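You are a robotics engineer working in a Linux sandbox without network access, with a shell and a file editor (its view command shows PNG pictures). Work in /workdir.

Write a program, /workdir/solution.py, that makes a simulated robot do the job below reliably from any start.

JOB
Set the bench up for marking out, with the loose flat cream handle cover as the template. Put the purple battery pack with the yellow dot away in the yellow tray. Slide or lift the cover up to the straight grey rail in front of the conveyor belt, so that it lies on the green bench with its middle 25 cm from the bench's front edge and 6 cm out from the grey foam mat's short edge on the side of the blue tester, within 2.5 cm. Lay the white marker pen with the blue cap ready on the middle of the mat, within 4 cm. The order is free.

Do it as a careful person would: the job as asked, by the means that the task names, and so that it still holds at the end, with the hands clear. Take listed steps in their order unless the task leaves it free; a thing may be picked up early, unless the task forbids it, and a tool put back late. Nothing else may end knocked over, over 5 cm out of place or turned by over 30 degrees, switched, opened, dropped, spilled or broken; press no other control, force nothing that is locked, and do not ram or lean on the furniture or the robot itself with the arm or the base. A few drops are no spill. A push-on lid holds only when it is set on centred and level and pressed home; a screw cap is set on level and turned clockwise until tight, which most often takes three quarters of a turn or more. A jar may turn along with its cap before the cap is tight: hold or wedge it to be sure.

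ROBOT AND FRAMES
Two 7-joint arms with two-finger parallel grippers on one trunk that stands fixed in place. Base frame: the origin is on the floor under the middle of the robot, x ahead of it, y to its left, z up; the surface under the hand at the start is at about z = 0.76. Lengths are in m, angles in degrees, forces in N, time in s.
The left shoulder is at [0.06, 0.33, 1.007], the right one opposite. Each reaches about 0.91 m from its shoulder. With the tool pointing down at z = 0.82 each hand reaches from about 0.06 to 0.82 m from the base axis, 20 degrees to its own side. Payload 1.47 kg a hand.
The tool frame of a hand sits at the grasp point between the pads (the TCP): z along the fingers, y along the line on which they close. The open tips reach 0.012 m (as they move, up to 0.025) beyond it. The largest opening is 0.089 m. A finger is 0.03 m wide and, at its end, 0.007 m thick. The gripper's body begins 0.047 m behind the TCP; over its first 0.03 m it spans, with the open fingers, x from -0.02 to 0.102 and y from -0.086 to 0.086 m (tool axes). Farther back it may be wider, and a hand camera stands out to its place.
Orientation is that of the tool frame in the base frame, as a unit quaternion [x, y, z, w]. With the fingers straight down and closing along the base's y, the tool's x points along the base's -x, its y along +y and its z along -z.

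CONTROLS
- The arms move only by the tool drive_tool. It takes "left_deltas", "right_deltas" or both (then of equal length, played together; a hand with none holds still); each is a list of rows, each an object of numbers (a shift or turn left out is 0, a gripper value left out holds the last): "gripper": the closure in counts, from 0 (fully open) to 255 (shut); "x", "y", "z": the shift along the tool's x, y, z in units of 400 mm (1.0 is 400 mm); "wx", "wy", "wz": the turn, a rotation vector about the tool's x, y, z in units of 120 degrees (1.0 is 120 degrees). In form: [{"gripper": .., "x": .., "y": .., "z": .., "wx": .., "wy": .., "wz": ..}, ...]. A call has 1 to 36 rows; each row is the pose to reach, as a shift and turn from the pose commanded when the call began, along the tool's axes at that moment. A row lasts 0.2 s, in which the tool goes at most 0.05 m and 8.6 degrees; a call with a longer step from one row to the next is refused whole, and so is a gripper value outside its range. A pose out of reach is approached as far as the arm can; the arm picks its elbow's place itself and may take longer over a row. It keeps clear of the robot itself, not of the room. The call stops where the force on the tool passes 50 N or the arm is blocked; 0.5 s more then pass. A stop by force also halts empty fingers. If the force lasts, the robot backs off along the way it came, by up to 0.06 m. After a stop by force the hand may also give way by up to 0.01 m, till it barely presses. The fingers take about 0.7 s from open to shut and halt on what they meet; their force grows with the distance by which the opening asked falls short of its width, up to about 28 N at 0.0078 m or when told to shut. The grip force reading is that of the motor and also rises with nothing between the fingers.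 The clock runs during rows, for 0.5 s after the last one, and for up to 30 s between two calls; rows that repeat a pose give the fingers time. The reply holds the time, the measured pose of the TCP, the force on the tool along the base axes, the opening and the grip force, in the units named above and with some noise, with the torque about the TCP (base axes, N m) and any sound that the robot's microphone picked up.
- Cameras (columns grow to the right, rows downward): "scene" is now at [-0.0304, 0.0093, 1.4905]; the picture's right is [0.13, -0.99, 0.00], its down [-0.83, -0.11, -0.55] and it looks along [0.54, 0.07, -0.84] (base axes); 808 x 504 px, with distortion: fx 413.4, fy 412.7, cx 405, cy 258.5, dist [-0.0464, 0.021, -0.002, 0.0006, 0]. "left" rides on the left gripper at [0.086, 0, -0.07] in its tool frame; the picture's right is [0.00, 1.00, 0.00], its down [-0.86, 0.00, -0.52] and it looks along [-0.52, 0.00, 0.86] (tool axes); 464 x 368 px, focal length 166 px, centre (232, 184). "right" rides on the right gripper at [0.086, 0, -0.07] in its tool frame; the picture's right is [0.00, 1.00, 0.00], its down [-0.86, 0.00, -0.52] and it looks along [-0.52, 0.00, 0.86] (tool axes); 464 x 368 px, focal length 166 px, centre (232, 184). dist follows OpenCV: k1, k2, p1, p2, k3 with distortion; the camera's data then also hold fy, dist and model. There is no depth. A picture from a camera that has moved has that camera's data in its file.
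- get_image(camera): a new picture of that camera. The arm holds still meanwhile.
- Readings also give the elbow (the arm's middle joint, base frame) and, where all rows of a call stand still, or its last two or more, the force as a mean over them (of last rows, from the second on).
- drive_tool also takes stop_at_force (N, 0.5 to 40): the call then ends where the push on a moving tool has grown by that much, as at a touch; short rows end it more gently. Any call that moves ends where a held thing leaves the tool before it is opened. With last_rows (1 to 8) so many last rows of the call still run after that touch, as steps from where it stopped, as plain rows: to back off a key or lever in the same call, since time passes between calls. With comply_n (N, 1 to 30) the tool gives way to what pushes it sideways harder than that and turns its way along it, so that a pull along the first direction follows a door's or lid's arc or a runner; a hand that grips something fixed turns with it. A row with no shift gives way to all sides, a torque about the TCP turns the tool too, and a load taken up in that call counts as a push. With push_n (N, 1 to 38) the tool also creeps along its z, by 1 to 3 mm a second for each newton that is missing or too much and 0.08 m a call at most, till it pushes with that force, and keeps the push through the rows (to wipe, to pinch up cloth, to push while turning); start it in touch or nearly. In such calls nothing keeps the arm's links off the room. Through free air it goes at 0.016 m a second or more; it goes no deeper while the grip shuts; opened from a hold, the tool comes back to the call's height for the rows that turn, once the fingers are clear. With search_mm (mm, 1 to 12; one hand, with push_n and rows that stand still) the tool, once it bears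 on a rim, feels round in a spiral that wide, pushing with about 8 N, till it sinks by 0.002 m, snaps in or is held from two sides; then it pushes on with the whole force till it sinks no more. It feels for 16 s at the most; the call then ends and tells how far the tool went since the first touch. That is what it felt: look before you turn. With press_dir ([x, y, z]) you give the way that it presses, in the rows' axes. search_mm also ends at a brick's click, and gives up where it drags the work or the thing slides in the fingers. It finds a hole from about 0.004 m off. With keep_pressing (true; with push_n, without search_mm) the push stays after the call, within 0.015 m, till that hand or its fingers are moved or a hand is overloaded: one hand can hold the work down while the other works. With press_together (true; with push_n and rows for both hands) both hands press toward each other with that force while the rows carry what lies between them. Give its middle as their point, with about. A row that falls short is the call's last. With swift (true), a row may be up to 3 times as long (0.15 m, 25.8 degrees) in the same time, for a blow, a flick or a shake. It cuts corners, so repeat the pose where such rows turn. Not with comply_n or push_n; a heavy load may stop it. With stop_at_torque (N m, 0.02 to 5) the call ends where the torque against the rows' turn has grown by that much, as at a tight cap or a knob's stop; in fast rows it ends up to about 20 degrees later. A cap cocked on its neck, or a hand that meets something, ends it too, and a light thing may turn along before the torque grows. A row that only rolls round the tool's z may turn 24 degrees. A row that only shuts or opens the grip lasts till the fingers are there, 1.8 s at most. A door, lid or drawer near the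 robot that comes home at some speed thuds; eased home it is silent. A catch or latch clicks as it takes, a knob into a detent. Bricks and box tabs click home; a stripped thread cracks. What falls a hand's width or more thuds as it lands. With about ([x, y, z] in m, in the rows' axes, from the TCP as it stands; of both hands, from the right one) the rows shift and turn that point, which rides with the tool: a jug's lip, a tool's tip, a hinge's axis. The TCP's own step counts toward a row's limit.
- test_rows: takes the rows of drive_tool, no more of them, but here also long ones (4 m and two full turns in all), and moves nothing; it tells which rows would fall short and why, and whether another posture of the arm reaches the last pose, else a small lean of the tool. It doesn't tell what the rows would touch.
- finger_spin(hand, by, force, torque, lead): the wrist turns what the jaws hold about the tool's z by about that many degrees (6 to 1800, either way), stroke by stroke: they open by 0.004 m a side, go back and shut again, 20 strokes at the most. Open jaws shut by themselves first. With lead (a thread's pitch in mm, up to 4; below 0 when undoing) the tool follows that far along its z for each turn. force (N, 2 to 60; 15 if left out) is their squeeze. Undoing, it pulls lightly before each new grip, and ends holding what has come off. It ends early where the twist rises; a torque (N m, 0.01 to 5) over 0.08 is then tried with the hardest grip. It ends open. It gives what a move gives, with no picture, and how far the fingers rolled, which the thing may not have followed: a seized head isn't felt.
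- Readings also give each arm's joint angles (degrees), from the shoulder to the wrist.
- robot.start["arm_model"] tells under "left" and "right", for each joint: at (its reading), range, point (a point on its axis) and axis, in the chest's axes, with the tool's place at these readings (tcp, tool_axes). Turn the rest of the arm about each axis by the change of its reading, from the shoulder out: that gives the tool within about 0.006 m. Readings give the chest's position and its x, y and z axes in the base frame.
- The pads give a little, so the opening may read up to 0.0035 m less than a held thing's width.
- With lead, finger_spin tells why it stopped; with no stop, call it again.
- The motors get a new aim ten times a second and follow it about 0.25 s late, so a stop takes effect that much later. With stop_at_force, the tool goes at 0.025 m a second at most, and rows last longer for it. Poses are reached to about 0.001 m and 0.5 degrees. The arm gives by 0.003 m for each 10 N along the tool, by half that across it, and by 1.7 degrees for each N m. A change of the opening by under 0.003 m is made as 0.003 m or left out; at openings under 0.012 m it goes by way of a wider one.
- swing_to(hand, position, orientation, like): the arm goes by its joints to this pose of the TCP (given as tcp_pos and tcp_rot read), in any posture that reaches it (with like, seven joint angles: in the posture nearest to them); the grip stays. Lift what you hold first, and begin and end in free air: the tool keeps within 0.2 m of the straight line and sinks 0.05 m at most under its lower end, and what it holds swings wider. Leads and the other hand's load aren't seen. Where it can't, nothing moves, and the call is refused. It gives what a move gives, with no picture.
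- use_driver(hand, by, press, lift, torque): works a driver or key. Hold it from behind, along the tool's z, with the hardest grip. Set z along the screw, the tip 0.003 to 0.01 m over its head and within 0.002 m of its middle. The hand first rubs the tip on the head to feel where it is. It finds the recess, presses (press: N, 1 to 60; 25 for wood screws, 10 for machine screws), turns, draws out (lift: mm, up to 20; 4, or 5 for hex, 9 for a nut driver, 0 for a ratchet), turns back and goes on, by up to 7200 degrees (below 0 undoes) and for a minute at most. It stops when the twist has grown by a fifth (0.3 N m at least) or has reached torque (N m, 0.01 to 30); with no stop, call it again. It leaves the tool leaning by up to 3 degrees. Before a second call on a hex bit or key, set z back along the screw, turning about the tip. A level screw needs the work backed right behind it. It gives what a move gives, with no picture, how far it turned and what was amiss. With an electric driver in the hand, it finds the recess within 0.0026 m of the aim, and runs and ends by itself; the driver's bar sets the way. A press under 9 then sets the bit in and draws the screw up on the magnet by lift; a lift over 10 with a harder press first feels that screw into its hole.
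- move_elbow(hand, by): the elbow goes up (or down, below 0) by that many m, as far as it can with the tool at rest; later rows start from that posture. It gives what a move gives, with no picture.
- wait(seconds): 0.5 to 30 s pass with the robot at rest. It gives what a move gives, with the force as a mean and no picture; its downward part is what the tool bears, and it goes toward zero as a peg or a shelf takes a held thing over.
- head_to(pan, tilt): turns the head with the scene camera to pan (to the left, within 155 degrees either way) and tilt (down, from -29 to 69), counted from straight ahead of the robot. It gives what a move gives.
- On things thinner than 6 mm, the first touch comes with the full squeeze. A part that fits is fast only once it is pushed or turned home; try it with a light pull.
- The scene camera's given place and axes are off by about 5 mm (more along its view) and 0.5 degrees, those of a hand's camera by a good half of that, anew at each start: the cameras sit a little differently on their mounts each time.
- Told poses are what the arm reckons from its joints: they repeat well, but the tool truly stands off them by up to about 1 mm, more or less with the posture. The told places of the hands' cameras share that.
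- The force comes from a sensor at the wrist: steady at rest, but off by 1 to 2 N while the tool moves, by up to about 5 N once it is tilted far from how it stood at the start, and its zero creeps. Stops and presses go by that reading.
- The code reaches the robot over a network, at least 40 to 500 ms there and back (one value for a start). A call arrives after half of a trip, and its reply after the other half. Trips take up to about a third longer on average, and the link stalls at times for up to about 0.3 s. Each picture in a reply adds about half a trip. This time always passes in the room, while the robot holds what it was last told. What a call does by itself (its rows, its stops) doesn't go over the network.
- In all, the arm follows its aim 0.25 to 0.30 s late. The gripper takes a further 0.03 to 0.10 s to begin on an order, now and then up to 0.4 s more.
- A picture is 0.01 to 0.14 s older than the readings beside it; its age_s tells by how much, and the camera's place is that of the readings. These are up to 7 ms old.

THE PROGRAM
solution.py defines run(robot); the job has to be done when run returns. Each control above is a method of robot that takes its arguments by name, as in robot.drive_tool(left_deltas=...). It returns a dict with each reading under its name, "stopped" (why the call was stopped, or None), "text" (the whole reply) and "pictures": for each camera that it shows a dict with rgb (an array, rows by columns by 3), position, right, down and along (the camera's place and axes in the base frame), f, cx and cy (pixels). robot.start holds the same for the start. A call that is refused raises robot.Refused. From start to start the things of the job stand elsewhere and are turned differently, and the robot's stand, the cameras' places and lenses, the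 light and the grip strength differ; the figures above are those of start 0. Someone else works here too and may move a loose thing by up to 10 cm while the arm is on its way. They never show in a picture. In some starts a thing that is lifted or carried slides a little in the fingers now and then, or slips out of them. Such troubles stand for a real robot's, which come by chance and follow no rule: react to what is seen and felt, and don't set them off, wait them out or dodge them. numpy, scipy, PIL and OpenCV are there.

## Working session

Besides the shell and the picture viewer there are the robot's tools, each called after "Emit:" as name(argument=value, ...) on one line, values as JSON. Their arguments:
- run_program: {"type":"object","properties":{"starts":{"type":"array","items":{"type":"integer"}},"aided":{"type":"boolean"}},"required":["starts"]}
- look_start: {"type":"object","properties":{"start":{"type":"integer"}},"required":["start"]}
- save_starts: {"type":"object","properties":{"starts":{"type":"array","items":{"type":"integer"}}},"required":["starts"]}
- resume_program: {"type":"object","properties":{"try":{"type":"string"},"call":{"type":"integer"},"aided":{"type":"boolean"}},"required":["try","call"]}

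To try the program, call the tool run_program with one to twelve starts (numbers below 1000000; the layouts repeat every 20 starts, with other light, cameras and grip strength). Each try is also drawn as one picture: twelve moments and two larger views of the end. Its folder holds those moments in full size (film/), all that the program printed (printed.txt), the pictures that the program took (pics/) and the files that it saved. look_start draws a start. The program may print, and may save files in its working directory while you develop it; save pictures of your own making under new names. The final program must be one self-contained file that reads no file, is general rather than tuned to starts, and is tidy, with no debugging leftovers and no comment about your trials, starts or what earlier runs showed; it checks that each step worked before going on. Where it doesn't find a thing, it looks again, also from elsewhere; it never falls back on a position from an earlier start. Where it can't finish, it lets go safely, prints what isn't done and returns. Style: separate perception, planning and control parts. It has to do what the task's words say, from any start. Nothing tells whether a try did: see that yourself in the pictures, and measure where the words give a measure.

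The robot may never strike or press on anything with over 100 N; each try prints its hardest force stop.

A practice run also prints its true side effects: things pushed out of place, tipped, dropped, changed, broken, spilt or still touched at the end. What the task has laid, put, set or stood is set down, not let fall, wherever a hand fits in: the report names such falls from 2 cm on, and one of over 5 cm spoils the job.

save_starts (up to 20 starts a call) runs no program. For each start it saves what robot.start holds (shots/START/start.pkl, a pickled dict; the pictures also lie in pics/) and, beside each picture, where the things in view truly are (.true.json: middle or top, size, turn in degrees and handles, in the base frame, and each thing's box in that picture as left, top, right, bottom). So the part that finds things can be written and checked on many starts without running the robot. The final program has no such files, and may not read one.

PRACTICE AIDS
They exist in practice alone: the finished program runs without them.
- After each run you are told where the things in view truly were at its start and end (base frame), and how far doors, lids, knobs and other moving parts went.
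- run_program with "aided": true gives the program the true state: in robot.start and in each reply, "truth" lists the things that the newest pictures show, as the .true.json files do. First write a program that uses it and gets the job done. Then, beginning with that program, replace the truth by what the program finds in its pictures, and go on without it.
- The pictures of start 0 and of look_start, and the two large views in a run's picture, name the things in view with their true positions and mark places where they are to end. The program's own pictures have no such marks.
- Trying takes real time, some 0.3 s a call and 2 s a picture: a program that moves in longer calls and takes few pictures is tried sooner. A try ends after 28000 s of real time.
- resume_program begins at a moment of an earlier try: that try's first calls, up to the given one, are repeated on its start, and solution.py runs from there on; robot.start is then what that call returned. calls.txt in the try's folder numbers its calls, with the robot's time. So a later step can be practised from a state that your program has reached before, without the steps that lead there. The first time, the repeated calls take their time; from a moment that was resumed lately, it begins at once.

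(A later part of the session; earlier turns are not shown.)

View /workdir/dev/o.png

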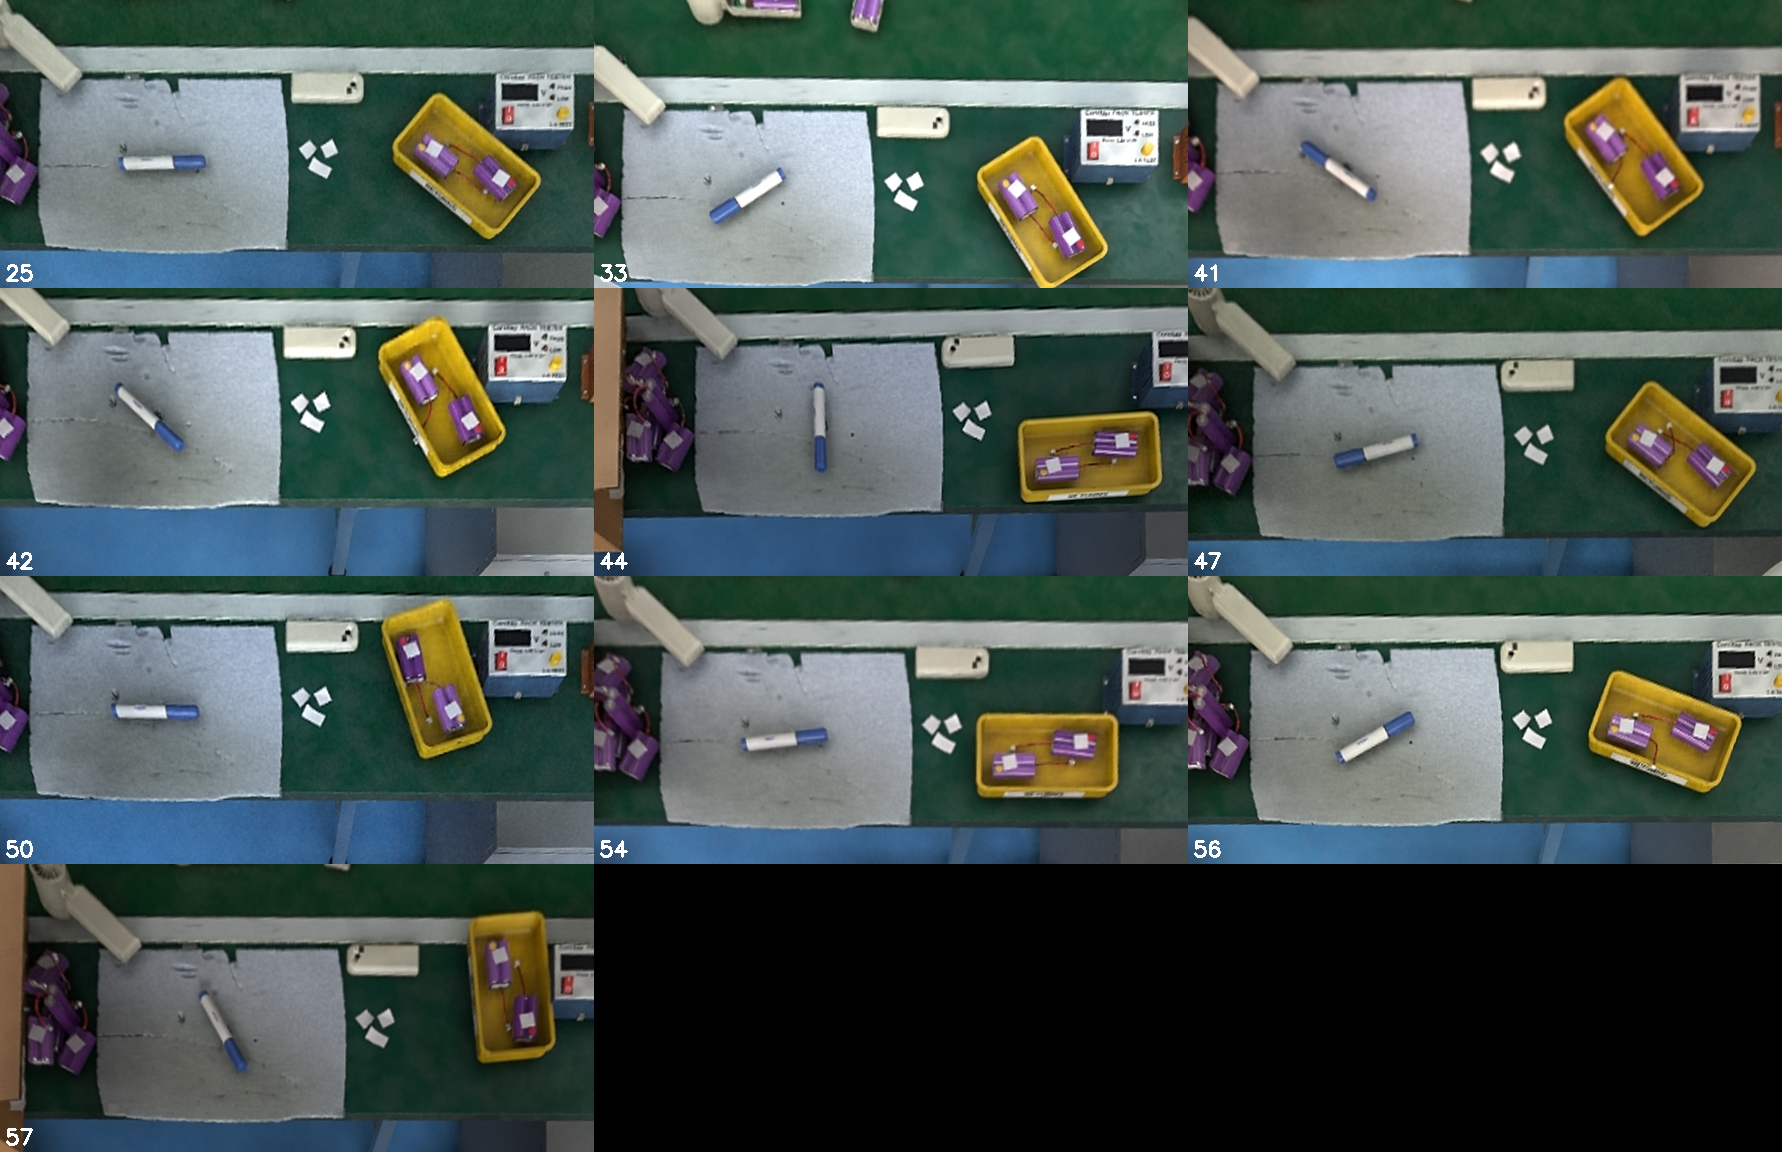

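```bash
cd /workdir; ls; ls dev; ls runs; for s in 44 56; do echo ---- $s; cat runs/008_start$s/printed.txt | cut -c1-400 | tail -60; done
```

```text
dev
pics
runs
shots
solution.py
start0
build.sh
ends.py
ev.py
ev1.py
ev2.py
ev3.py
ev4.py
ev5.py
ev6.py
final.py
o.png
o2.png
part0.py
part1.py
part2.py
part3.py
part4.py
pk.py
proto.py
qk.py
rep.py
sheet.py
sheet0.png
sheet1.png
sheet2.png
sheet3.png
sheet4.png
show.py
t.py
trailer.py
util.py
002_start3
003_start0
004_start1
004_start4
005_start1
005_start10
005_start14
005_start16
005_start2
005_start7
006_start0
006_start3
007_start25
007_start26
007_start28
007_start29
007_start31
007_start32
007_start33
007_start35
008_start25
008_start33
008_start41
008_start42
008_start44
008_start47
008_start50
008_start54
008_start56
008_start57
---- 44
  . CAND handle cover [(0.93, (0.646, -0.113, 91.171))]
  . SPOT handle cover (0.646, -0.113, 91.171)
  . PLAN marker pen (('left', np.float64(0.0), 180, 0.009), (0.52, 0.141, 181.911))
  . drive r t126.1 [0.6496, -0.1164, 0.9996] w0.0884 F[0.4, -0.1, -0.3] j7 -60.3 el 1.2161  
  . drive r t130.3 [0.4204, -0.5, 1.119] w0.0884 F[-0.1, 0.3, 0.3] j7 -29.2 el 1.3031  
  . drive l t133.3 [0.5279, 0.1612, 0.9997] w0.0888 F[0.2, 0.4, 0.1] j7 22.5 el 1.2948  
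  . drive l t135.2 [0.5293, 0.162, 0.8452] w0.0888 F[0.2, 0.2, -0.2] j7 23.6 el 1.2772  
  . drive l t136.8 [0.5246, 0.2751, 0.8451] w0.0888 F[-0.3, 0.4, -0.4] j7 9.0 el 1.2882  
  . pic 15 left 
  . CAND marker pen [(0.69, (0.532, 0.284, 181.799))]
  . SPOT marker pen (0.532, 0.284, 181.799)
  . drive l t139.6 [0.5327, 0.2842, 0.8452] w0.0356 F[-0.2, 0.3, -0.2] j7 9.3 el 1.2849  
  . drive l t141.3 [0.5326, 0.2834, 0.8192] w0.0356 F[0.0, 0.2, -0.1] j7 8.4 el 1.279  
  . drive l t145.2 [0.5325, 0.2832, 0.7905] w0.0356 F[-0.1, 0.1, 0.4] j7 8.9 el 1.2708 stopped in row 14 (left hand): the force on the tool changed by as much as was asked; the commanded pose now lies on the row's line, as far along as the tool got 
  . drive l t146.5 [0.5325, 0.2843, 0.7926] w0.0356 F[-0.2, 0.2, -0.1] j7 8.7 el 1.272  
  . drive l t147.9 [0.5321, 0.2842, 0.7928] w0.0168 F[-0.2, 0.2, 0.1] j7 8.7 el 1.2719  
  . pic 16 left 
  . held_shift -0.0010000000000000009
  . drive l t150.5 [0.5321, 0.2836, 0.8225] w0.0168 F[-0.1, 0.1, -0.4] j7 9.1 el 1.2811  
  . drive l t152.4 [0.5351, 0.1617, 0.8216] w0.0 F[0.1, 0.0, -0.2] j7 24.0 el 1.2687 stopped in row 5 (left hand): the held thing left the tool; the commanded pose is now the measured one 
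marker pen: the left arm was stopped: stopped in row 5 (left hand): the held thing left the tool; the commanded pose is now the measured one
  . drive l t153.9 [0.5349, 0.1613, 0.8448] w0.0 F[0.1, 0.2, -0.4] j7 23.5 el 1.275  
  . drive l t155.7 [0.5349, 0.1612, 0.8452] w0.0888 F[0.1, 0.4, -0.1] j7 23.7 el 1.2759  
  . pic 17 left 
  . CAND marker pen [(0.7, (0.535, 0.199, 181.344))]
  . SPOT marker pen (0.535, 0.199, 181.344)
  . PLAN marker pen (('left', np.float64(0.0), 180, 0.009), (0.52, 0.141, 181.344))
  . drive l t158.2 [0.535, 0.1988, 0.8452] w0.0888 F[0.0, 0.1, 0.0] j7 18.7 el 1.2791  
  . pic 18 left 
  . CAND marker pen [(0.74, (0.534, 0.2, 181.589))]
  . SPOT marker pen (0.534, 0.2, 181.589)
  . drive l t161.2 [0.5345, 0.2009, 0.8452] w0.036 F[0.0, 0.1, -0.3] j7 18.7 el 1.2799  
  . drive l t162.9 [0.5343, 0.2005, 0.8186] w0.036 F[-0.1, 0.4, -0.2] j7 18.7 el 1.273  
  . drive l t166.6 [0.5341, 0.1998, 0.7905] w0.036 F[-0.3, 0.4, 0.5] j7 20.4 el 1.2651 stopped in row 13 (left hand): the force on the tool changed by as much as was asked; the commanded pose now lies on the row's line, as far along as the tool got 
  . drive l t167.9 [0.5341, 0.1998, 0.7927] w0.036 F[0.0, 0.0, -0.3] j7 19.2 el 1.266  
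  . drive l t169.6 [0.5343, 0.1998, 0.7927] w0.0168 F[0.1, -0.2, -0.1] j7 19.2 el 1.265  
  . pic 19 left 
  . held_shift 0.0010000000000000009
  . drive l t172.1 [0.5351, 0.1999, 0.8225] w0.0168 F[0.2, 0.2, -0.3] j7 19.1 el 1.2742  
  . drive l t173.6 [0.5359, 0.1615, 0.8215] w0.0164 F[0.1, 0.1, -0.3] j7 23.9 el 1.269  
  . drive l t175.2 [0.5196, 0.1415, 0.8223] w0.0164 F[0.1, 0.1, -0.3] j7 26.3 el 1.2722  
  . drive l t179.2 [0.5201, 0.1422, 0.7927] w0.0164 F[-0.1, 0.2, 0.1] j7 27.2 el 1.264 stopped in row 15 (left hand): the force on the tool changed by as much as was asked; the commanded pose now lies on the row's line, as far along as the tool got 
  . drive l t180.7 [0.5201, 0.1422, 0.7927] w0.0264 F[-0.1, 0.0, -0.2] j7 27.2 el 1.264  
  . drive l t182.7 [0.5205, 0.142, 0.8448] w0.0264 F[0.0, 0.1, -0.2] j7 25.7 el 1.277  
  . drive l t184.3 [0.5202, 0.1419, 0.8446] w0.0888 F[0.1, 0.1, -0.4] j7 25.7 el 1.277  
  . pic 20 left 
  . CAND marker pen [(0.72, (0.521, 0.143, 181.236))]
  . SPOT marker pen (0.521, 0.143, 181.236)
  . drive l t187.5 [0.5194, 0.1413, 0.9997] w0.0888 F[0.1, 0.1, -0.7] j7 24.5 el 1.2959  
  . drive l t190.4 [0.4193, 0.5, 1.1198] w0.0888 F[0.1, 0.1, -0.3] j7 -21.5 el 1.303  
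  . pic 21 scene 
  . CAND yellow tray [(0.63, (0.468, -0.286, 93.881))]
  . CAND yellow dotted pack [(0.61, (0.452, -0.239, 93.284)), (0.58, (0.491, -0.332, 85.039))]
  . SPOT yellow dotted pack (0.452, -0.239, 273.284)
  . CAND handle cover [(0.56, (0.642, -0.114, 95.042))]
  . SPOT handle cover (0.642, -0.114, 95.042)
  . CAND marker pen [(0.55, (0.516, 0.137, 181.38))]
  . SPOT marker pen (0.516, 0.137, 181.38)
Done: the pack is in the tray, the cover at the rail and the pen on the mat.
                                                                                                                                                                                                                                                                                                                                                                                                                
---- 56
  . SPOT handle cover (0.514, 0.063, 7.85)
  . PLAN handle cover (('right', np.float64(0.0), 0, 0.009), (0.602, -0.066, 90.461))
  . drive r t97.5 [0.5146, 0.0624, 0.8447] w0.0888 F[-0.4, 0.0, -0.7] j7 10.1 el 1.191  
  . pic 15 right 
  . CAND handle cover [(0.63, (0.514, 0.062, 8.151))]
  . SPOT handle cover (0.514, 0.062, 8.151)
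  . drive r t99.9 [0.5144, 0.0628, 0.8448] w0.0616 F[-0.2, 0.4, -0.3] j7 9.9 el 1.1901  
  . drive r t101.2 [0.5145, 0.0619, 0.8164] w0.0616 F[-0.1, 0.6, -0.4] j7 8.8 el 1.1831  
  . drive r t104.8 [0.5141, 0.0623, 0.7858] w0.0616 F[-0.5, 0.3, 0.3] j7 8.0 el 1.1689 stopped in row 14 (right hand): the force on the tool changed by as much as was asked; the commanded pose now lies on the row's line, as far along as the tool got 
  . drive r t105.8 [0.5137, 0.0623, 0.7897] w0.0616 F[-0.3, 0.4, -0.5] j7 7.7 el 1.1709  
  . drive r t107.7 [0.5138, 0.0625, 0.7896] w0.0436 F[0.0, 0.3, -0.3] j7 7.7 el 1.1709  
  . pic 16 right 
  . held_shift 0.004499999999999997
  . drive r t109.8 [0.5142, 0.0625, 0.8211] w0.0436 F[0.2, 0.1, -0.4] j7 8.6 el 1.1828  
  . drive r t112.9 [0.6016, -0.0661, 0.8199] w0.0436 F[0.0, 0.4, -0.4] j7 -81.5 el 1.199  
  . drive r t116.8 [0.6021, -0.0655, 0.7847] w0.0436 F[0.2, 0.5, -0.1] j7 -83.5 el 1.185 stopped in row 16 (right hand): the force on the tool changed by as much as was asked; the commanded pose now lies on the row's line, as far along as the tool got 
  . drive r t118.0 [0.6021, -0.0655, 0.7847] w0.0536 F[-0.1, 0.6, -0.4] j7 -83.5 el 1.185  
  . drive r t119.8 [0.6019, -0.0659, 0.8446] w0.0536 F[0.0, 0.4, -0.9] j7 -81.9 el 1.207  
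  . drive r t121.0 [0.6019, -0.0659, 0.8448] w0.0888 F[0.0, 0.4, -0.9] j7 -81.9 el 1.207  
  . pic 17 right 
  . CAND handle cover [(0.9, (0.601, -0.063, 90.841))]
  . SPOT handle cover (0.601, -0.063, 90.841)
  . PLAN marker pen (('left', np.float64(0.0), 0, 0.009), (0.467, 0.196, 298.739))
  . drive r t123.3 [0.6018, -0.0657, 1.0001] w0.0884 F[0.3, 0.3, -0.8] j7 -77.6 el 1.2342  
  . drive r t127.2 [0.4218, -0.5002, 1.1203] w0.0888 F[-0.3, 0.2, -0.2] j7 -4.3 el 1.279  
  . drive l t129.6 [0.4383, 0.2125, 1.0] w0.0888 F[0.3, -0.3, 0.3] j7 -44.9 el 1.3039  
  . drive l t131.2 [0.4384, 0.2125, 0.8452] w0.0888 F[0.0, -0.3, 0.2] j7 -44.2 el 1.3019  
  . drive l t132.5 [0.4373, 0.3061, 0.8445] w0.0888 F[0.1, -0.7, -0.1] j7 -57.4 el 1.304  
  . pic 18 left 
  . CAND marker pen [(0.59, (0.445, 0.308, 295.776))]
  . SPOT marker pen (0.445, 0.308, 295.776)
  . drive l t134.7 [0.4453, 0.3075, 0.845] w0.0356 F[-0.1, -0.3, 0.2] j7 -60.4 el 1.3029  
  . drive l t136.0 [0.4446, 0.3071, 0.8195] w0.0356 F[0.1, -0.6, 0.4] j7 -60.6 el 1.3008  
  . drive l t139.6 [0.4445, 0.3076, 0.7904] w0.0356 F[0.1, -0.5, 0.7] j7 -61.6 el 1.296 stopped in row 14 (left hand): the force on the tool changed by as much as was asked; the commanded pose now lies on the row's line, as far along as the tool got 
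  . drive l t140.5 [0.4456, 0.3077, 0.7926] w0.0356 F[0.0, -0.2, 0.2] j7 -60.6 el 1.2961  
  . drive l t141.9 [0.4455, 0.3078, 0.7923] w0.0168 F[0.3, -0.6, 0.3] j7 -60.8 el 1.2961  
  . pic 19 left 
  . held_shift 0.0020000000000000018
  . drive l t143.6 [0.4435, 0.308, 0.8221] w0.0168 F[-0.1, -0.3, -0.2] j7 -61.3 el 1.301  
  . drive l t145.2 [0.4443, 0.2128, 0.8219] w0.0168 F[0.0, -0.3, 0.0] j7 -46.7 el 1.2979  
  . drive l t146.3 [0.4667, 0.1959, 0.8222] w0.0168 F[-0.1, -0.4, -0.1] j7 -42.2 el 1.293  
  . drive l t149.9 [0.4674, 0.196, 0.793] w0.0168 F[0.0, -0.1, 0.5] j7 -42.6 el 1.2861 stopped in row 14 (left hand): the force on the tool changed by as much as was asked; the commanded pose now lies on the row's line, as far along as the tool got 
  . drive l t151.1 [0.4675, 0.196, 0.7929] w0.0264 F[0.1, -0.1, 0.3] j7 -42.6 el 1.2861  
  . drive l t152.7 [0.4669, 0.1965, 0.8454] w0.0264 F[0.0, -0.6, 0.1] j7 -43.2 el 1.2968  
  . drive l t154.0 [0.4672, 0.196, 0.8456] w0.0888 F[0.5, -0.3, 0.3] j7 -42.9 el 1.2968  
  . pic 20 left 
  . CAND marker pen [(0.54, (0.467, 0.195, 298.712))]
  . SPOT marker pen (0.467, 0.195, 298.712)
  . drive l t156.3 [0.467, 0.1964, 0.9993] w0.0888 F[0.0, -0.3, 0.1] j7 -43.9 el 1.3049  
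  . drive l t158.7 [0.4205, 0.5003, 1.1202] w0.0888 F[0.3, -0.6, 0.5] j7 -21.9 el 1.3029  
  . pic 21 scene 
  . CAND yellow tray [(0.55, (0.468, -0.261, 68.963))]
  . CAND yellow dotted pack [(0.64, (0.471, -0.313, 58.881)), (0.52, (0.473, -0.21, 69.967))]
  . SPOT yellow dotted pack (0.473, -0.21, 249.967)
  . CAND handle cover [(0.55, (0.597, -0.062, 92.986))]
  . SPOT handle cover (0.597, -0.062, 92.986)
  . CAND marker pen [(0.64, (0.461, 0.193, 300.505))]
  . SPOT marker pen (0.461, 0.193, 300.505)
Done: the pack is in the tray, the cover at the rail and the pen on the mat.
                                                                                                                                                                                                                                                                                                                                                                                                                
```

```bash
cd /workdir/dev; cat part0.py part1.py
```

```text
"""Set the bench up for marking out: pack into the tray, cover to the rail, pen on the mat.

Lengths are in metres and angles in degrees, in the robot's base frame. A heading is the
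direction of a thing's long axis; a yaw is the direction of the tool's x axis (camera side).
"""
from collections import namedtuple
from contextlib import suppress
from itertools import product

import cv2
import numpy as np
from scipy.spatial.transform import Rotation

# ----------------------------------------------------------------------------------------
# The job, the things and the robot
# ----------------------------------------------------------------------------------------

COVER_FROM_FRONT = 0.25
COVER_FROM_MAT = 0.06

BENCH_Z = 0.76
MAT_Z = 0.765
REST_Z = (BENCH_Z + MAT_Z) / 2

Thing = namedtuple("Thing", "name length width height")
PACK = Thing("yellow dotted pack", 0.066, 0.036, 0.018)
COVER = Thing("handle cover", 0.117, 0.044, 0.011)
PEN = Thing("marker pen", 0.135, 0.018, 0.018)
TRAY = Thing("yellow tray", 0.218, 0.118, 0.03)
MAT = Thing("foam mat", 0.40, 0.27, 0.005)
LEAD_LENGTH = 0.065
DOT_LEAST = 0.25

SHOULDER = {"left": np.array([0.06, 0.33, 1.007]), "right": np.array([0.06, -0.33, 1.007])}
SIDE = {"left": 1, "right": -1}
FULL_OPENING = 0.0888
FINGER_WIDTH = 0.03
FINGER_THICKNESS = 0.008


class Pose(namedtuple("Pose", "x y heading")):
    """A place and direction on the bench."""

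    @property
    def xy(self):
        return np.array([self.x, self.y])

    def point(self, local):
        """Base-frame place of points given along and across the heading."""
        return self.xy + np.asarray(local) @ axes(self.heading)

    def local(self, points):
        """Base-frame points, measured along and across the heading."""
        return (np.asarray(points) - self.xy) @ axes(self.heading).T

    def moved(self, along=0.0, across=0.0, turn=0.0):
        return Pose(*self.point([along, across]), self.heading + turn)


class Bench(namedtuple("Bench", "mat side front rail edge")):
    """The bench, measured from the mat's middle with the heading away from the robot.

    side is +1 if the tester stands to the left and -1 if to the right; the carton is opposite.
    front and rail lie along the heading; edge is the mat's short edge on the tester's side.
    """

    def place(self, depth, out, turn=0.0):
        """The pose at a depth from the front edge and a distance out from the mat's edge."""
        return self.mat.moved(self.front + depth, self.side * (self.edge + out), turn)

    def measure(self, place):
        """Depth from the front edge and distance out from the mat's edge."""
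        along, across = self.mat.local(place[:2])
        return along - self.front, self.side * across - self.edge

    def area(self, near, far):
        """A box round the bench top between two distances out from the mat's edge."""
        corners = np.array([self.place(depth, out).xy for out in (near, far)
                            for depth in (0.01, self.rail - self.front)])
        return corners[:, 0].min(), corners[:, 0].max(), corners[:, 1].min(), corners[:, 1].max()


def axes(heading):
    c, s = np.cos(np.radians(heading)), np.sin(np.radians(heading))
    return np.array([[c, s], [-s, c]])


def wrap(angle, period=360.0):
    return (angle + period / 2) % period - period / 2


def distance(a, b):
    return float(np.hypot(a[0] - b[0], a[1] - b[1]))


def grid(x0, x1, y0, y1, step):
    """Points spread evenly over a rectangle, its edges included."""
    xs = np.linspace(x0, x1, int(round(abs(x1 - x0) / step)) + 1)
    ys = np.linspace(y0, y1, int(round(abs(y1 - y0) / step)) + 1)
    return np.stack(np.meshgrid(xs, ys, indexing="ij"), axis=-1).reshape(-1, 2)


def footprint(thing, margin=0.0):
    """Points all over a thing and a margin round it, along and across its heading."""
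    a, b = thing.length / 2 + margin, thing.width / 2 + margin
    return grid(-a, a, -b, b, 0.006)


def around(place, radius):
    return place[0] - radius, place[0] + radius, place[1] - radius, place[1] + radius


def overlap(a, b):
    x0, y0 = max(a[0], b[0]), max(a[2], b[2])
    return x0, max(x0, min(a[1], b[1])), y0, max(y0, min(a[3], b[3]))


def mean_pose(poses):
    """The mean of poses of a thing that looks the same when turned half round."""
    turns = [wrap(pose.heading - poses[0].heading, 180) for pose in poses]
    return Pose(*np.mean([pose.xy for pose in poses], axis=0), poses[0].heading + np.mean(turns))


def gap(points, thing, pose):
    """The least distance from some points to a thing's outline; below zero inside it."""
    beyond = np.abs(pose.local(points)) - [thing.length / 2, thing.width / 2]
    return float((np.linalg.norm(np.maximum(beyond, 0), axis=-1)
                  + np.minimum(beyond.max(axis=-1), 0)).min())


def coincide(thing, a, b):
    """Whether two poses of a thing overlap so much that they must be one and the same."""
    inside = np.abs(b.local(a.point(footprint(thing)))) < [thing.length / 2, thing.width / 2]
    return inside.all(axis=1).mean() > 0.15


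def tip_reach(opening):
    """How far the fingertips stand out beyond the TCP; the linkage swings them on an arc."""
    return float(np.interp(opening, [0.0, 0.019, 0.04, 0.051, 0.061, 0.075, FULL_OPENING],
                           [0.0243, 0.0252, 0.024, 0.0227, 0.0208, 0.0174, 0.0121]))


# ----------------------------------------------------------------------------------------
# Perception: pictures, top views and the shapes that are looked for in them
# ----------------------------------------------------------------------------------------

class Picture:
    """A camera picture as colour layers that do not depend on exposure or colour cast."""

    def __init__(self, data, hand=None, correction=(0.0, 0.0)):
        self.data = data
        self.position = np.asarray(data["position"], float) + [*correction, 0.0]
        self.axes = np.array([data["right"], data["down"], data["along"]], float)
        rgb = cv2.GaussianBlur(np.asarray(data["rgb"], np.float32), (0, 0), 0.6)
        r, g, b = np.moveaxis(rgb / self._grey(rgb) + 0.05, 2, 0)
        light = np.log((r + g) / 2)
        cream = light - np.log(b)
        self.layers = {
            "light": light,
            "cream": cream,
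            "purple": np.clip(np.log(np.minimum(r, b) / g) / 0.3, 0, 1),
            "dark": np.clip(-1.5 - light / 0.3, 0, 1),
            "blue": np.clip(np.minimum(np.log(b / g * np.sqrt(r / g)) / 0.3,
                                       np.log(b / r) / 0.3 - 1), 0, 1),
            "yellow": np.clip(np.log(np.minimum(r, g) / b) / 0.7, 0, 1),
            "green": np.clip(np.log(g / np.maximum(r, 0.95 * b)) / 0.15, 0, 1),
            "red": np.clip(np.log(r / np.maximum(g, b)) / 0.4, 0, 1),
            "grey": (np.clip(2 - np.log(np.max([r, g, b], 0) / np.min([r, g, b], 0)) / 0.17, 0, 1)
                     * np.clip(light / 0.3 + 3, 0, 1)),
            "seen": self._unhidden(rgb.shape[:2], hand),
        }

    @staticmethod
    def _grey(rgb):
        """The colour that grey surfaces have here: the commonest among the pale pixels."""
        pixels = rgb[::2, ::2].reshape(-1, 3) + 1.0
        chroma = np.log(pixels[:, [0, 2]] / pixels[:, [1]])
        level = pixels.mean(axis=1)
        pale = ((np.abs(chroma).max(axis=1) < 0.35) & (pixels.max(axis=1) < 252)
                & (level > 0.45 * np.percentile(level, 95)))
        if pale.sum() < 100:
            return np.full(3, np.percentile(level, 75), np.float32)
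        counts, red, blue = np.histogram2d(*chroma[pale].T, 35, [[-0.35, 0.35]] * 2)
        i, j = np.unravel_index(cv2.GaussianBlur(counts, (0, 0), 1.5).argmax(), counts.shape)
        near = np.abs(chroma - [red[i] + 0.01, blue[j] + 0.01]).max(axis=1) < 0.08
        return np.median(pixels[pale & near], axis=0).astype(np.float32)

    def _unhidden(self, shape, hand):
        """One where the room is seen, zero where the camera looks at its own hand."""
        seen = np.ones(shape, np.uint8)
        if hand is not None:
            position, rotation, opening = hand
            inner, tip = opening / 2 - 0.001, tip_reach(opening) + 0.001
            parts = [(0.024, [(y, z) for y in (-0.09, 0.09) for z in (-0.045, -0.09)])]
            for s in (-1, 1):
                parts.append((0.017, [(s * inner, tip), (s * (inner + 0.01), tip),
                                      (s * inner, tip - 0.05), (s * (inner + 0.017), tip - 0.05)]))
                parts.append((0.015, [(s * inner, tip - 0.04), (s * (inner + 0.025), tip - 0.035),
                                      (s * (inner + 0.045), -0.05), (s * 0.02, -0.06)]))
            for half, outline in parts:
                corners = [(x, y, z) for x in (-half, half) for y, z in outline]
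                pixels = np.stack(self.project(position + rotation.apply(corners)), axis=-1)
                cv2.fillConvexPoly(seen, cv2.convexHull(pixels.round().astype(np.int32)), 0)
        return seen.astype(np.float32)

    def project(self, points):
        """Column and row of base-frame points; far outside for what lies out of view."""
        x, y, z = np.moveaxis(((points - self.position) @ self.axes.T).astype(np.float32), -1, 0)
        x, y = x / np.maximum(z, 1e-3), y / np.maximum(z, 1e-3)
        if self.data.get("dist") is not None:
            k1, k2, p1, p2, k3 = (float(k) for k in self.data["dist"])
            x, y = np.clip(x, -2, 2), np.clip(y, -2, 2)
            r2 = x * x + y * y
            scale = 1 + r2 * (k1 + r2 * (k2 + r2 * k3))
            x, y = (x * scale + 2 * p1 * x * y + p2 * (r2 + 2 * x * x),
                    y * scale + 2 * p2 * x * y + p1 * (r2 + 2 * y * y))
        f = float(self.data["f"])
        column = np.where(z > 1e-3, float(self.data["cx"]) + f * x, -1e3)
        row = float(self.data["cy"]) + float(self.data.get("fy", f)) * y
        return np.clip(column, -1e3, 2e3), np.clip(row, -1e3, 2e3)

    def read(self, layer, places, z):
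        """A layer's values at a table of places (rows, columns, 2) that lie at height z."""
        points = np.concatenate([places, np.full((*places.shape[:2], 1), z)], axis=2)
        return self.lookup(layer, self.project(points))

    def lookup(self, layer, pixels):
        return cv2.remap(self.layers[layer], *pixels, cv2.INTER_LINEAR)


class TopView:
    """A picture redrawn as seen from straight above, true to scale at one height."""

    def __init__(self, picture, area, z, step):
        self.picture, self.step = picture, step
        self.corner = np.array([area[0], area[2]])
        x, y = np.meshgrid(np.arange(area[0], area[1], step), np.arange(area[2], area[3], step),
                           indexing="ij")
        self.pixels = picture.project(np.dstack([x, y, np.full_like(x, z)]))
        self.seen = (picture.lookup("seen", self.pixels) > 0.99).astype(np.float32)
        self.layers = {}

    def mean(self, layer, centres, offsets):
        """Mean of a layer over the offsets from each centre; NaN where that is mostly unseen."""
        if layer not in self.layers:
            self.layers[layer] = self.picture.lookup(layer, self.pixels) * self.seen
        strides = [self.seen.shape[1], 1]
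        index = (np.rint((centres - self.corner) / self.step).astype(int) @ strides)[:, None]
        index = index + np.rint(offsets / self.step).astype(int) @ strides
        seen = self.seen.take(index).sum(axis=1)
        total = self.layers[layer].take(index).sum(axis=1)
        return np.where(seen >= 0.4 * len(offsets), total / np.maximum(seen, 1), np.nan)


class Fitter:
    """Rates poses of a shape within an area of a picture."""

    def __init__(self, picture, thing, area, base_z, step, spacing):
        margin = np.hypot(thing.length, thing.width) / 2 + 0.04
        self.area = np.add(area, [-margin, margin, -margin, margin])
        self.picture, self.thing, self.base_z = picture, thing, base_z
        self.step, self.spacing = step, spacing
        self.views = {}

    def rate(self, shape, centres, heading):
        def mean(layer, box, level=0.6):
            if level not in self.views:
                z = self.base_z + level * self.thing.height
                self.views[level] = TopView(self.picture, self.area, z, self.step)
            offsets = grid(*box, self.spacing) @ axes(heading)
            return self.views[level].mean(layer, centres, offsets)
        return np.nan_to_num(shape(mean), nan=-1.0)


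def borders(thing, near, far):
    """The four strips from near to far outside a thing's outline (inside it if negative)."""
    a, b = thing.length / 2, thing.width / 2
    along, across = 0.85 * a, 0.7 * b
    return [(-along, along, b + near, b + far), (-along, along, -b - far, -b - near),
            (a + near, a + far, -across, across), (-a - far, -a - near, -across, across)]


def contrasts(mean, layer, thing, depth, levels=(0.6, 0.6, 0.6, 0.6)):
    """By how much a layer is higher just inside each of a thing's four sides than outside."""
    strips = zip(borders(thing, -depth, -0.001), borders(thing, 0.001, depth), levels)
    return np.array([mean(layer, inner, level) - mean(layer, outer, level)
                     for inner, outer, level in strips])


def cover_shape(mean):
    """A plain oblong, lighter and creamier than its surroundings all the way round."""
    def stands_out(inner, outer):
        lighter, creamier = (mean(layer, inner) - mean(layer, outer) for layer in ("light", "cream"))
        return np.tanh((lighter + 2 * creamier) / 0.5)
    strips = list(zip(borders(COVER, -0.008, -0.001), borders(COVER, 0.001, 0.008)))
    flanks = np.array([[stands_out((*part, *inner[2:]), (*part, *outer[2:]))
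                        for part in ((-0.051, -0.037), (-0.035, 0.035), (0.037, 0.051))]
                       for inner, outer in strips[:2]])
    ends = [stands_out(inner, outer) for inner, outer in strips[2:]]
    sides = np.array([*flanks[:, 1], *ends, flanks[:, 0].min(axis=0), flanks[:, 2].min(axis=0)])
    cream = np.array([mean("cream", (s * 0.005, s * 0.05, -0.012, 0.012)) for s in (-1, 1)])
    coloured = (np.clip(cream.min(axis=0) / 0.08 + 0.25, 0, 1)
                * np.clip((0.45 - cream.max(axis=0)) / 0.1, 0, 1))
    plain = np.clip(1.2 - mean("dark", (-0.03, 0.03, -0.014, 0.014)) / 0.06, 0, 1)
    return coloured * plain * (0.6 * sides.min(axis=0) + 0.4 * sides.mean(axis=0))


def pen_shape(mean):
    """A blue cap at the head of a white barrel that ends in a blue plug."""
    def blue(start, end, beyond, level):
        flanks = [mean("blue", (start, end, s * 0.011, s * 0.017), level) for s in (-1, 1)]
        excess = (mean("blue", (start, end, -0.007, 0.007), level) - np.mean(flanks, axis=0)
                  - 0.3 * mean("blue", (*beyond, -0.006, 0.006), level))
        return np.tanh(np.maximum(excess, 0) / 0.6)
    cap = blue(0.022, 0.065, (0.07, 0.078), 0.8)
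    plug = blue(-0.067, -0.061, (-0.078, -0.072), 1.0)
    barrel = (-0.056, 0.014, -0.005, 0.005)
    beside = [mean("light", (-0.056, 0.014, s * 0.01, s * 0.015)) for s in (-1, 1)]
    white = np.tanh((mean("light", barrel) - np.mean(beside, axis=0)) / 0.3)
    return cap * np.clip(mean("grey", barrel) * 2 - 0.6, 0, 1) * (0.2 + 0.3 * white + 0.6 * plug)


def pack_shape(mean):
    """A purple oblong; its end faces are bare, so there only the top is purple."""
    sides = contrasts(mean, "purple", PACK, 0.008, (0.6, 0.6, 0.9, 0.9))
    return 0.3 * sides.min(axis=0) + 0.7 * sides.mean(axis=0)


def tray_shape(mean):
    """A yellow rim that stands out a little over a yellow base."""
    rim = np.array([mean("yellow", box, 1.0) for box in borders(TRAY, -0.005, 0.0)])
    base = np.array([mean("yellow", box, 0.0) for box in borders(TRAY, -0.009, -0.005)[2:]])
    beyond = np.array([np.fmin(mean("yellow", high, 1.0), mean("yellow", low, 0.0)) for high, low
                       in zip(borders(TRAY, 0.001, 0.006), borders(TRAY, -0.003, 0.002))])
    sides = rim - np.nan_to_num(beyond, nan=0.5)
    return (0.3 * sides.min(axis=0) + 0.7 * sides.mean(axis=0)) * np.nan_to_num(base, nan=1).mean(0)


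def mat_shape(mean):
    """A grey oblong with a strip of green bench along the whole of each short edge."""
    a, b = MAT.length / 2, MAT.width / 2
    strips = [mean("green", (s * (a + 0.005), s * (a + 0.03), 0.015 - b, b - 0.015)) for s in (-1, 1)]
    near, far, *short = contrasts(mean, "grey", MAT, 0.015)
    return 0.3 * (np.min(short, axis=0) + np.mean(strips, axis=0) + near) + 0.1 * far


Looks = namedtuple("Looks", "shape period least whole")
LOOKS = {
    PACK: Looks(pack_shape, 180, 0.3, 0.9),
    COVER: Looks(cover_shape, 180, 0.35, 0.9),
    PEN: Looks(pen_shape, 360, 0.3, 0.9),
    TRAY: Looks(tray_shape, 180, 0.25, 0.85),
    MAT: Looks(mat_shape, 180, 0.45, 0.85),
}


def candidates(picture, thing, area, base_z, headings=None):
    """Poses with their middle in the area that look like the thing: (rating, pose), best first."""
    shape, period, least, whole = LOOKS[thing]
    scale = 2 if thing.length > 0.2 else 1
    centres = grid(*area, 0.004 * scale)
    if headings is None:
        headings = np.arange(0, period, 7.5)
    coarse = Fitter(picture, thing, area, base_z, 0.002, 0.007 * scale)
    ratings = np.array([coarse.rate(shape, centres, heading) for heading in headings])
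    found = []
    for _ in range(5):
        i, j = np.unravel_index(ratings.argmax(), ratings.shape)
        if ratings[i, j] < 0.4 * least:
            break
        found.append(refine(picture, thing, Pose(*centres[j], headings[i]), base_z, scale))
        ratings[:, np.linalg.norm(centres - centres[j], axis=1) < 0.03 * scale] = -1.0
    found.sort(reverse=True)
    return [(rating, pose) for rank, (rating, pose) in enumerate(found)
            if rating >= least and share_seen(picture, thing, pose, base_z) >= whole
            and not any(coincide(thing, pose, better) for _, better in found[:rank])]


def share_seen(picture, thing, pose, base_z):
    """How much of a thing and its close surroundings the picture shows, from 0 to 1."""
    spots = pose.point(footprint(thing, 0.008))
    return float(picture.read("seen", spots[None], base_z + thing.height / 2).mean())


def refine(picture, thing, pose, base_z, scale):
    """The best rating near a rough pose, and the middle of the poses that come close to it."""
    area = around(pose, 0.007 * scale)
    centres = grid(*area, 0.001 * scale)
    headings = pose.heading + np.arange(-9, 9.1, 1.5)
    fine = Fitter(picture, thing, area, base_z, 0.001, 0.003 * scale)
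    ratings = np.array([fine.rate(LOOKS[thing].shape, centres, heading) for heading in headings])
    best = float(ratings.max())
    weights = np.exp((ratings - best) / (0.02 * max(best, 0.1)))
    weights /= weights.sum()
    return best, Pose(*(weights.sum(axis=0) @ centres), weights.sum(axis=1) @ headings)


def dot_strength(picture, pose, base_z):
    """How clearly a pack shows a yellow dot on its top, at the end away from its heading."""
    def peak(end):
        spots = pose.point(grid(end * 0.017, end * 0.028, -0.013, 0.013, 0.001)).reshape(12, 27, 2)
        yellow, red = (picture.read(layer, spots, base_z + PACK.height) for layer in ("yellow", "red"))
        return float(cv2.blur(yellow - np.maximum(red - 0.5, 0), (5, 5))[2:-2, 2:-2].max())
    return peak(-1) - max(peak(1), 0.0)


def find(picture, thing, area):
    """The pose of a thing with its middle in the area, or None if it is not seen there."""
    found = candidates(picture, thing, area, BENCH_Z if thing is TRAY else REST_Z)
    return found[0][1] if found else None


def find_cover(picture, area, bench):
    """Like find, but passes over the handle of the fan that lies across the rail by the carton."""
    for _, pose in candidates(picture, COVER, area, REST_Z):
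        farthest = bench.mat.local(pose.point(footprint(COVER)))[:, 0].max()
        if farthest < bench.rail + 0.01 or bench.measure(pose)[1] > -MAT.length / 2:
            return pose
    return None


def find_packs(picture, area):
    """Every pack in the area, heading away from its yellow dot: (dot strength, pose), best first."""
    return sorted((max((dot_strength(picture, way, REST_Z), way) for way in (pose, pose.moved(turn=180)))
                   for _, pose in candidates(picture, PACK, area, REST_Z)), reverse=True)


def find_mat(picture):
    """The mat's middle, heading away from the robot, or None."""
    found = candidates(picture, MAT, (0.3, 0.75, -0.45, 0.45), BENCH_Z, np.arange(60, 121, 7.5))
    return found[0][1].moved(turn=-90) if found else None


def tester_side(picture, mat):
    """+1 if the blue tester stands to the left of the mat, -1 if to the right."""
    def blue(side):
        spots = mat.point(grid(0.0, MAT.width / 2, side * 0.35, side * 0.65, 0.004))
        return picture.read("blue", spots[None], BENCH_Z + 0.03).mean()
    return max((-1, 1), key=blue)


def green_edge(picture, line, span, z):
    """How far ahead of a rough line the green top ends; NaN if no such edge is seen."""
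    along, across = np.arange(-0.05, 0.0501, 0.001), np.arange(-span, span, 0.002)
    places = line.point(np.stack(np.meshgrid(along, across), axis=-1))
    green = np.where(picture.read("seen", places, z) > 0.99, picture.read("green", places, z), np.nan)
    windows = np.lib.stride_tricks.sliding_window_view(green, 17, axis=1)
    drop = np.nan_to_num(windows[..., :8].mean(axis=2) - windows[..., 9:].mean(axis=2))
    clear = drop.max(axis=1) > 0.5
    return np.median(along[8:-8][drop.argmax(axis=1)][clear]) if clear.mean() > 0.25 else np.nan


def find_edges(picture, mat, side):
    """The bench's front edge, the rail and the mat's short edge, as Bench holds them."""
    a, b = MAT.width / 2, MAT.length / 2
    beside = side * (b + 0.07)
    return np.array([
        -a - green_edge(picture, mat.moved(-a, beside, 180), 0.06, BENCH_Z),
        a + 0.02 + green_edge(picture, mat.moved(a + 0.02, beside), 0.06, BENCH_Z),
        b - green_edge(picture, mat.moved(0.04, side * b, -side * 90), 0.08, MAT_Z)])


def tray_lies_at(picture, tray):
    """Whether the visible part of the tray's wall stands where it is expected."""
    spots = tray.point(np.vstack([grid(*box, 0.004) for box in borders(TRAY, -0.014, -0.01)]))
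    seen, yellow = (picture.read(layer, spots[None], BENCH_Z + TRAY.height)[0]
                    for layer in ("seen", "yellow"))
    return (yellow[seen > 0.99] > 0.5).sum() >= 0.65 * (seen > 0.99).sum()


def held_shift(picture, thing, tool, base_z):
    """How far a held thing's middle lies from the TCP along the tool's x, judged by its near end."""
    layer, least = {PACK: ("purple", 0.3), COVER: ("cream", 0.06), PEN: ("blue", 0.3)}[thing]
    along = np.arange(max(thing.length / 2 - 0.07, -0.005), thing.length / 2 + 0.06, 0.001)
    across = np.linspace(-0.3, 0.3, 9) * thing.width
    places = tool.point(np.stack(np.meshgrid(along, across), axis=-1))
    profile = picture.read(layer, places, base_z + 0.7 * thing.height).mean(axis=0)
    windows = np.lib.stride_tricks.sliding_window_view(profile, 13)
    drop = windows[:, :6].mean(axis=1) - windows[:, 7:].mean(axis=1)
    return along[6:-6][drop.argmax()] - thing.length / 2 if drop.max() > least else None
```

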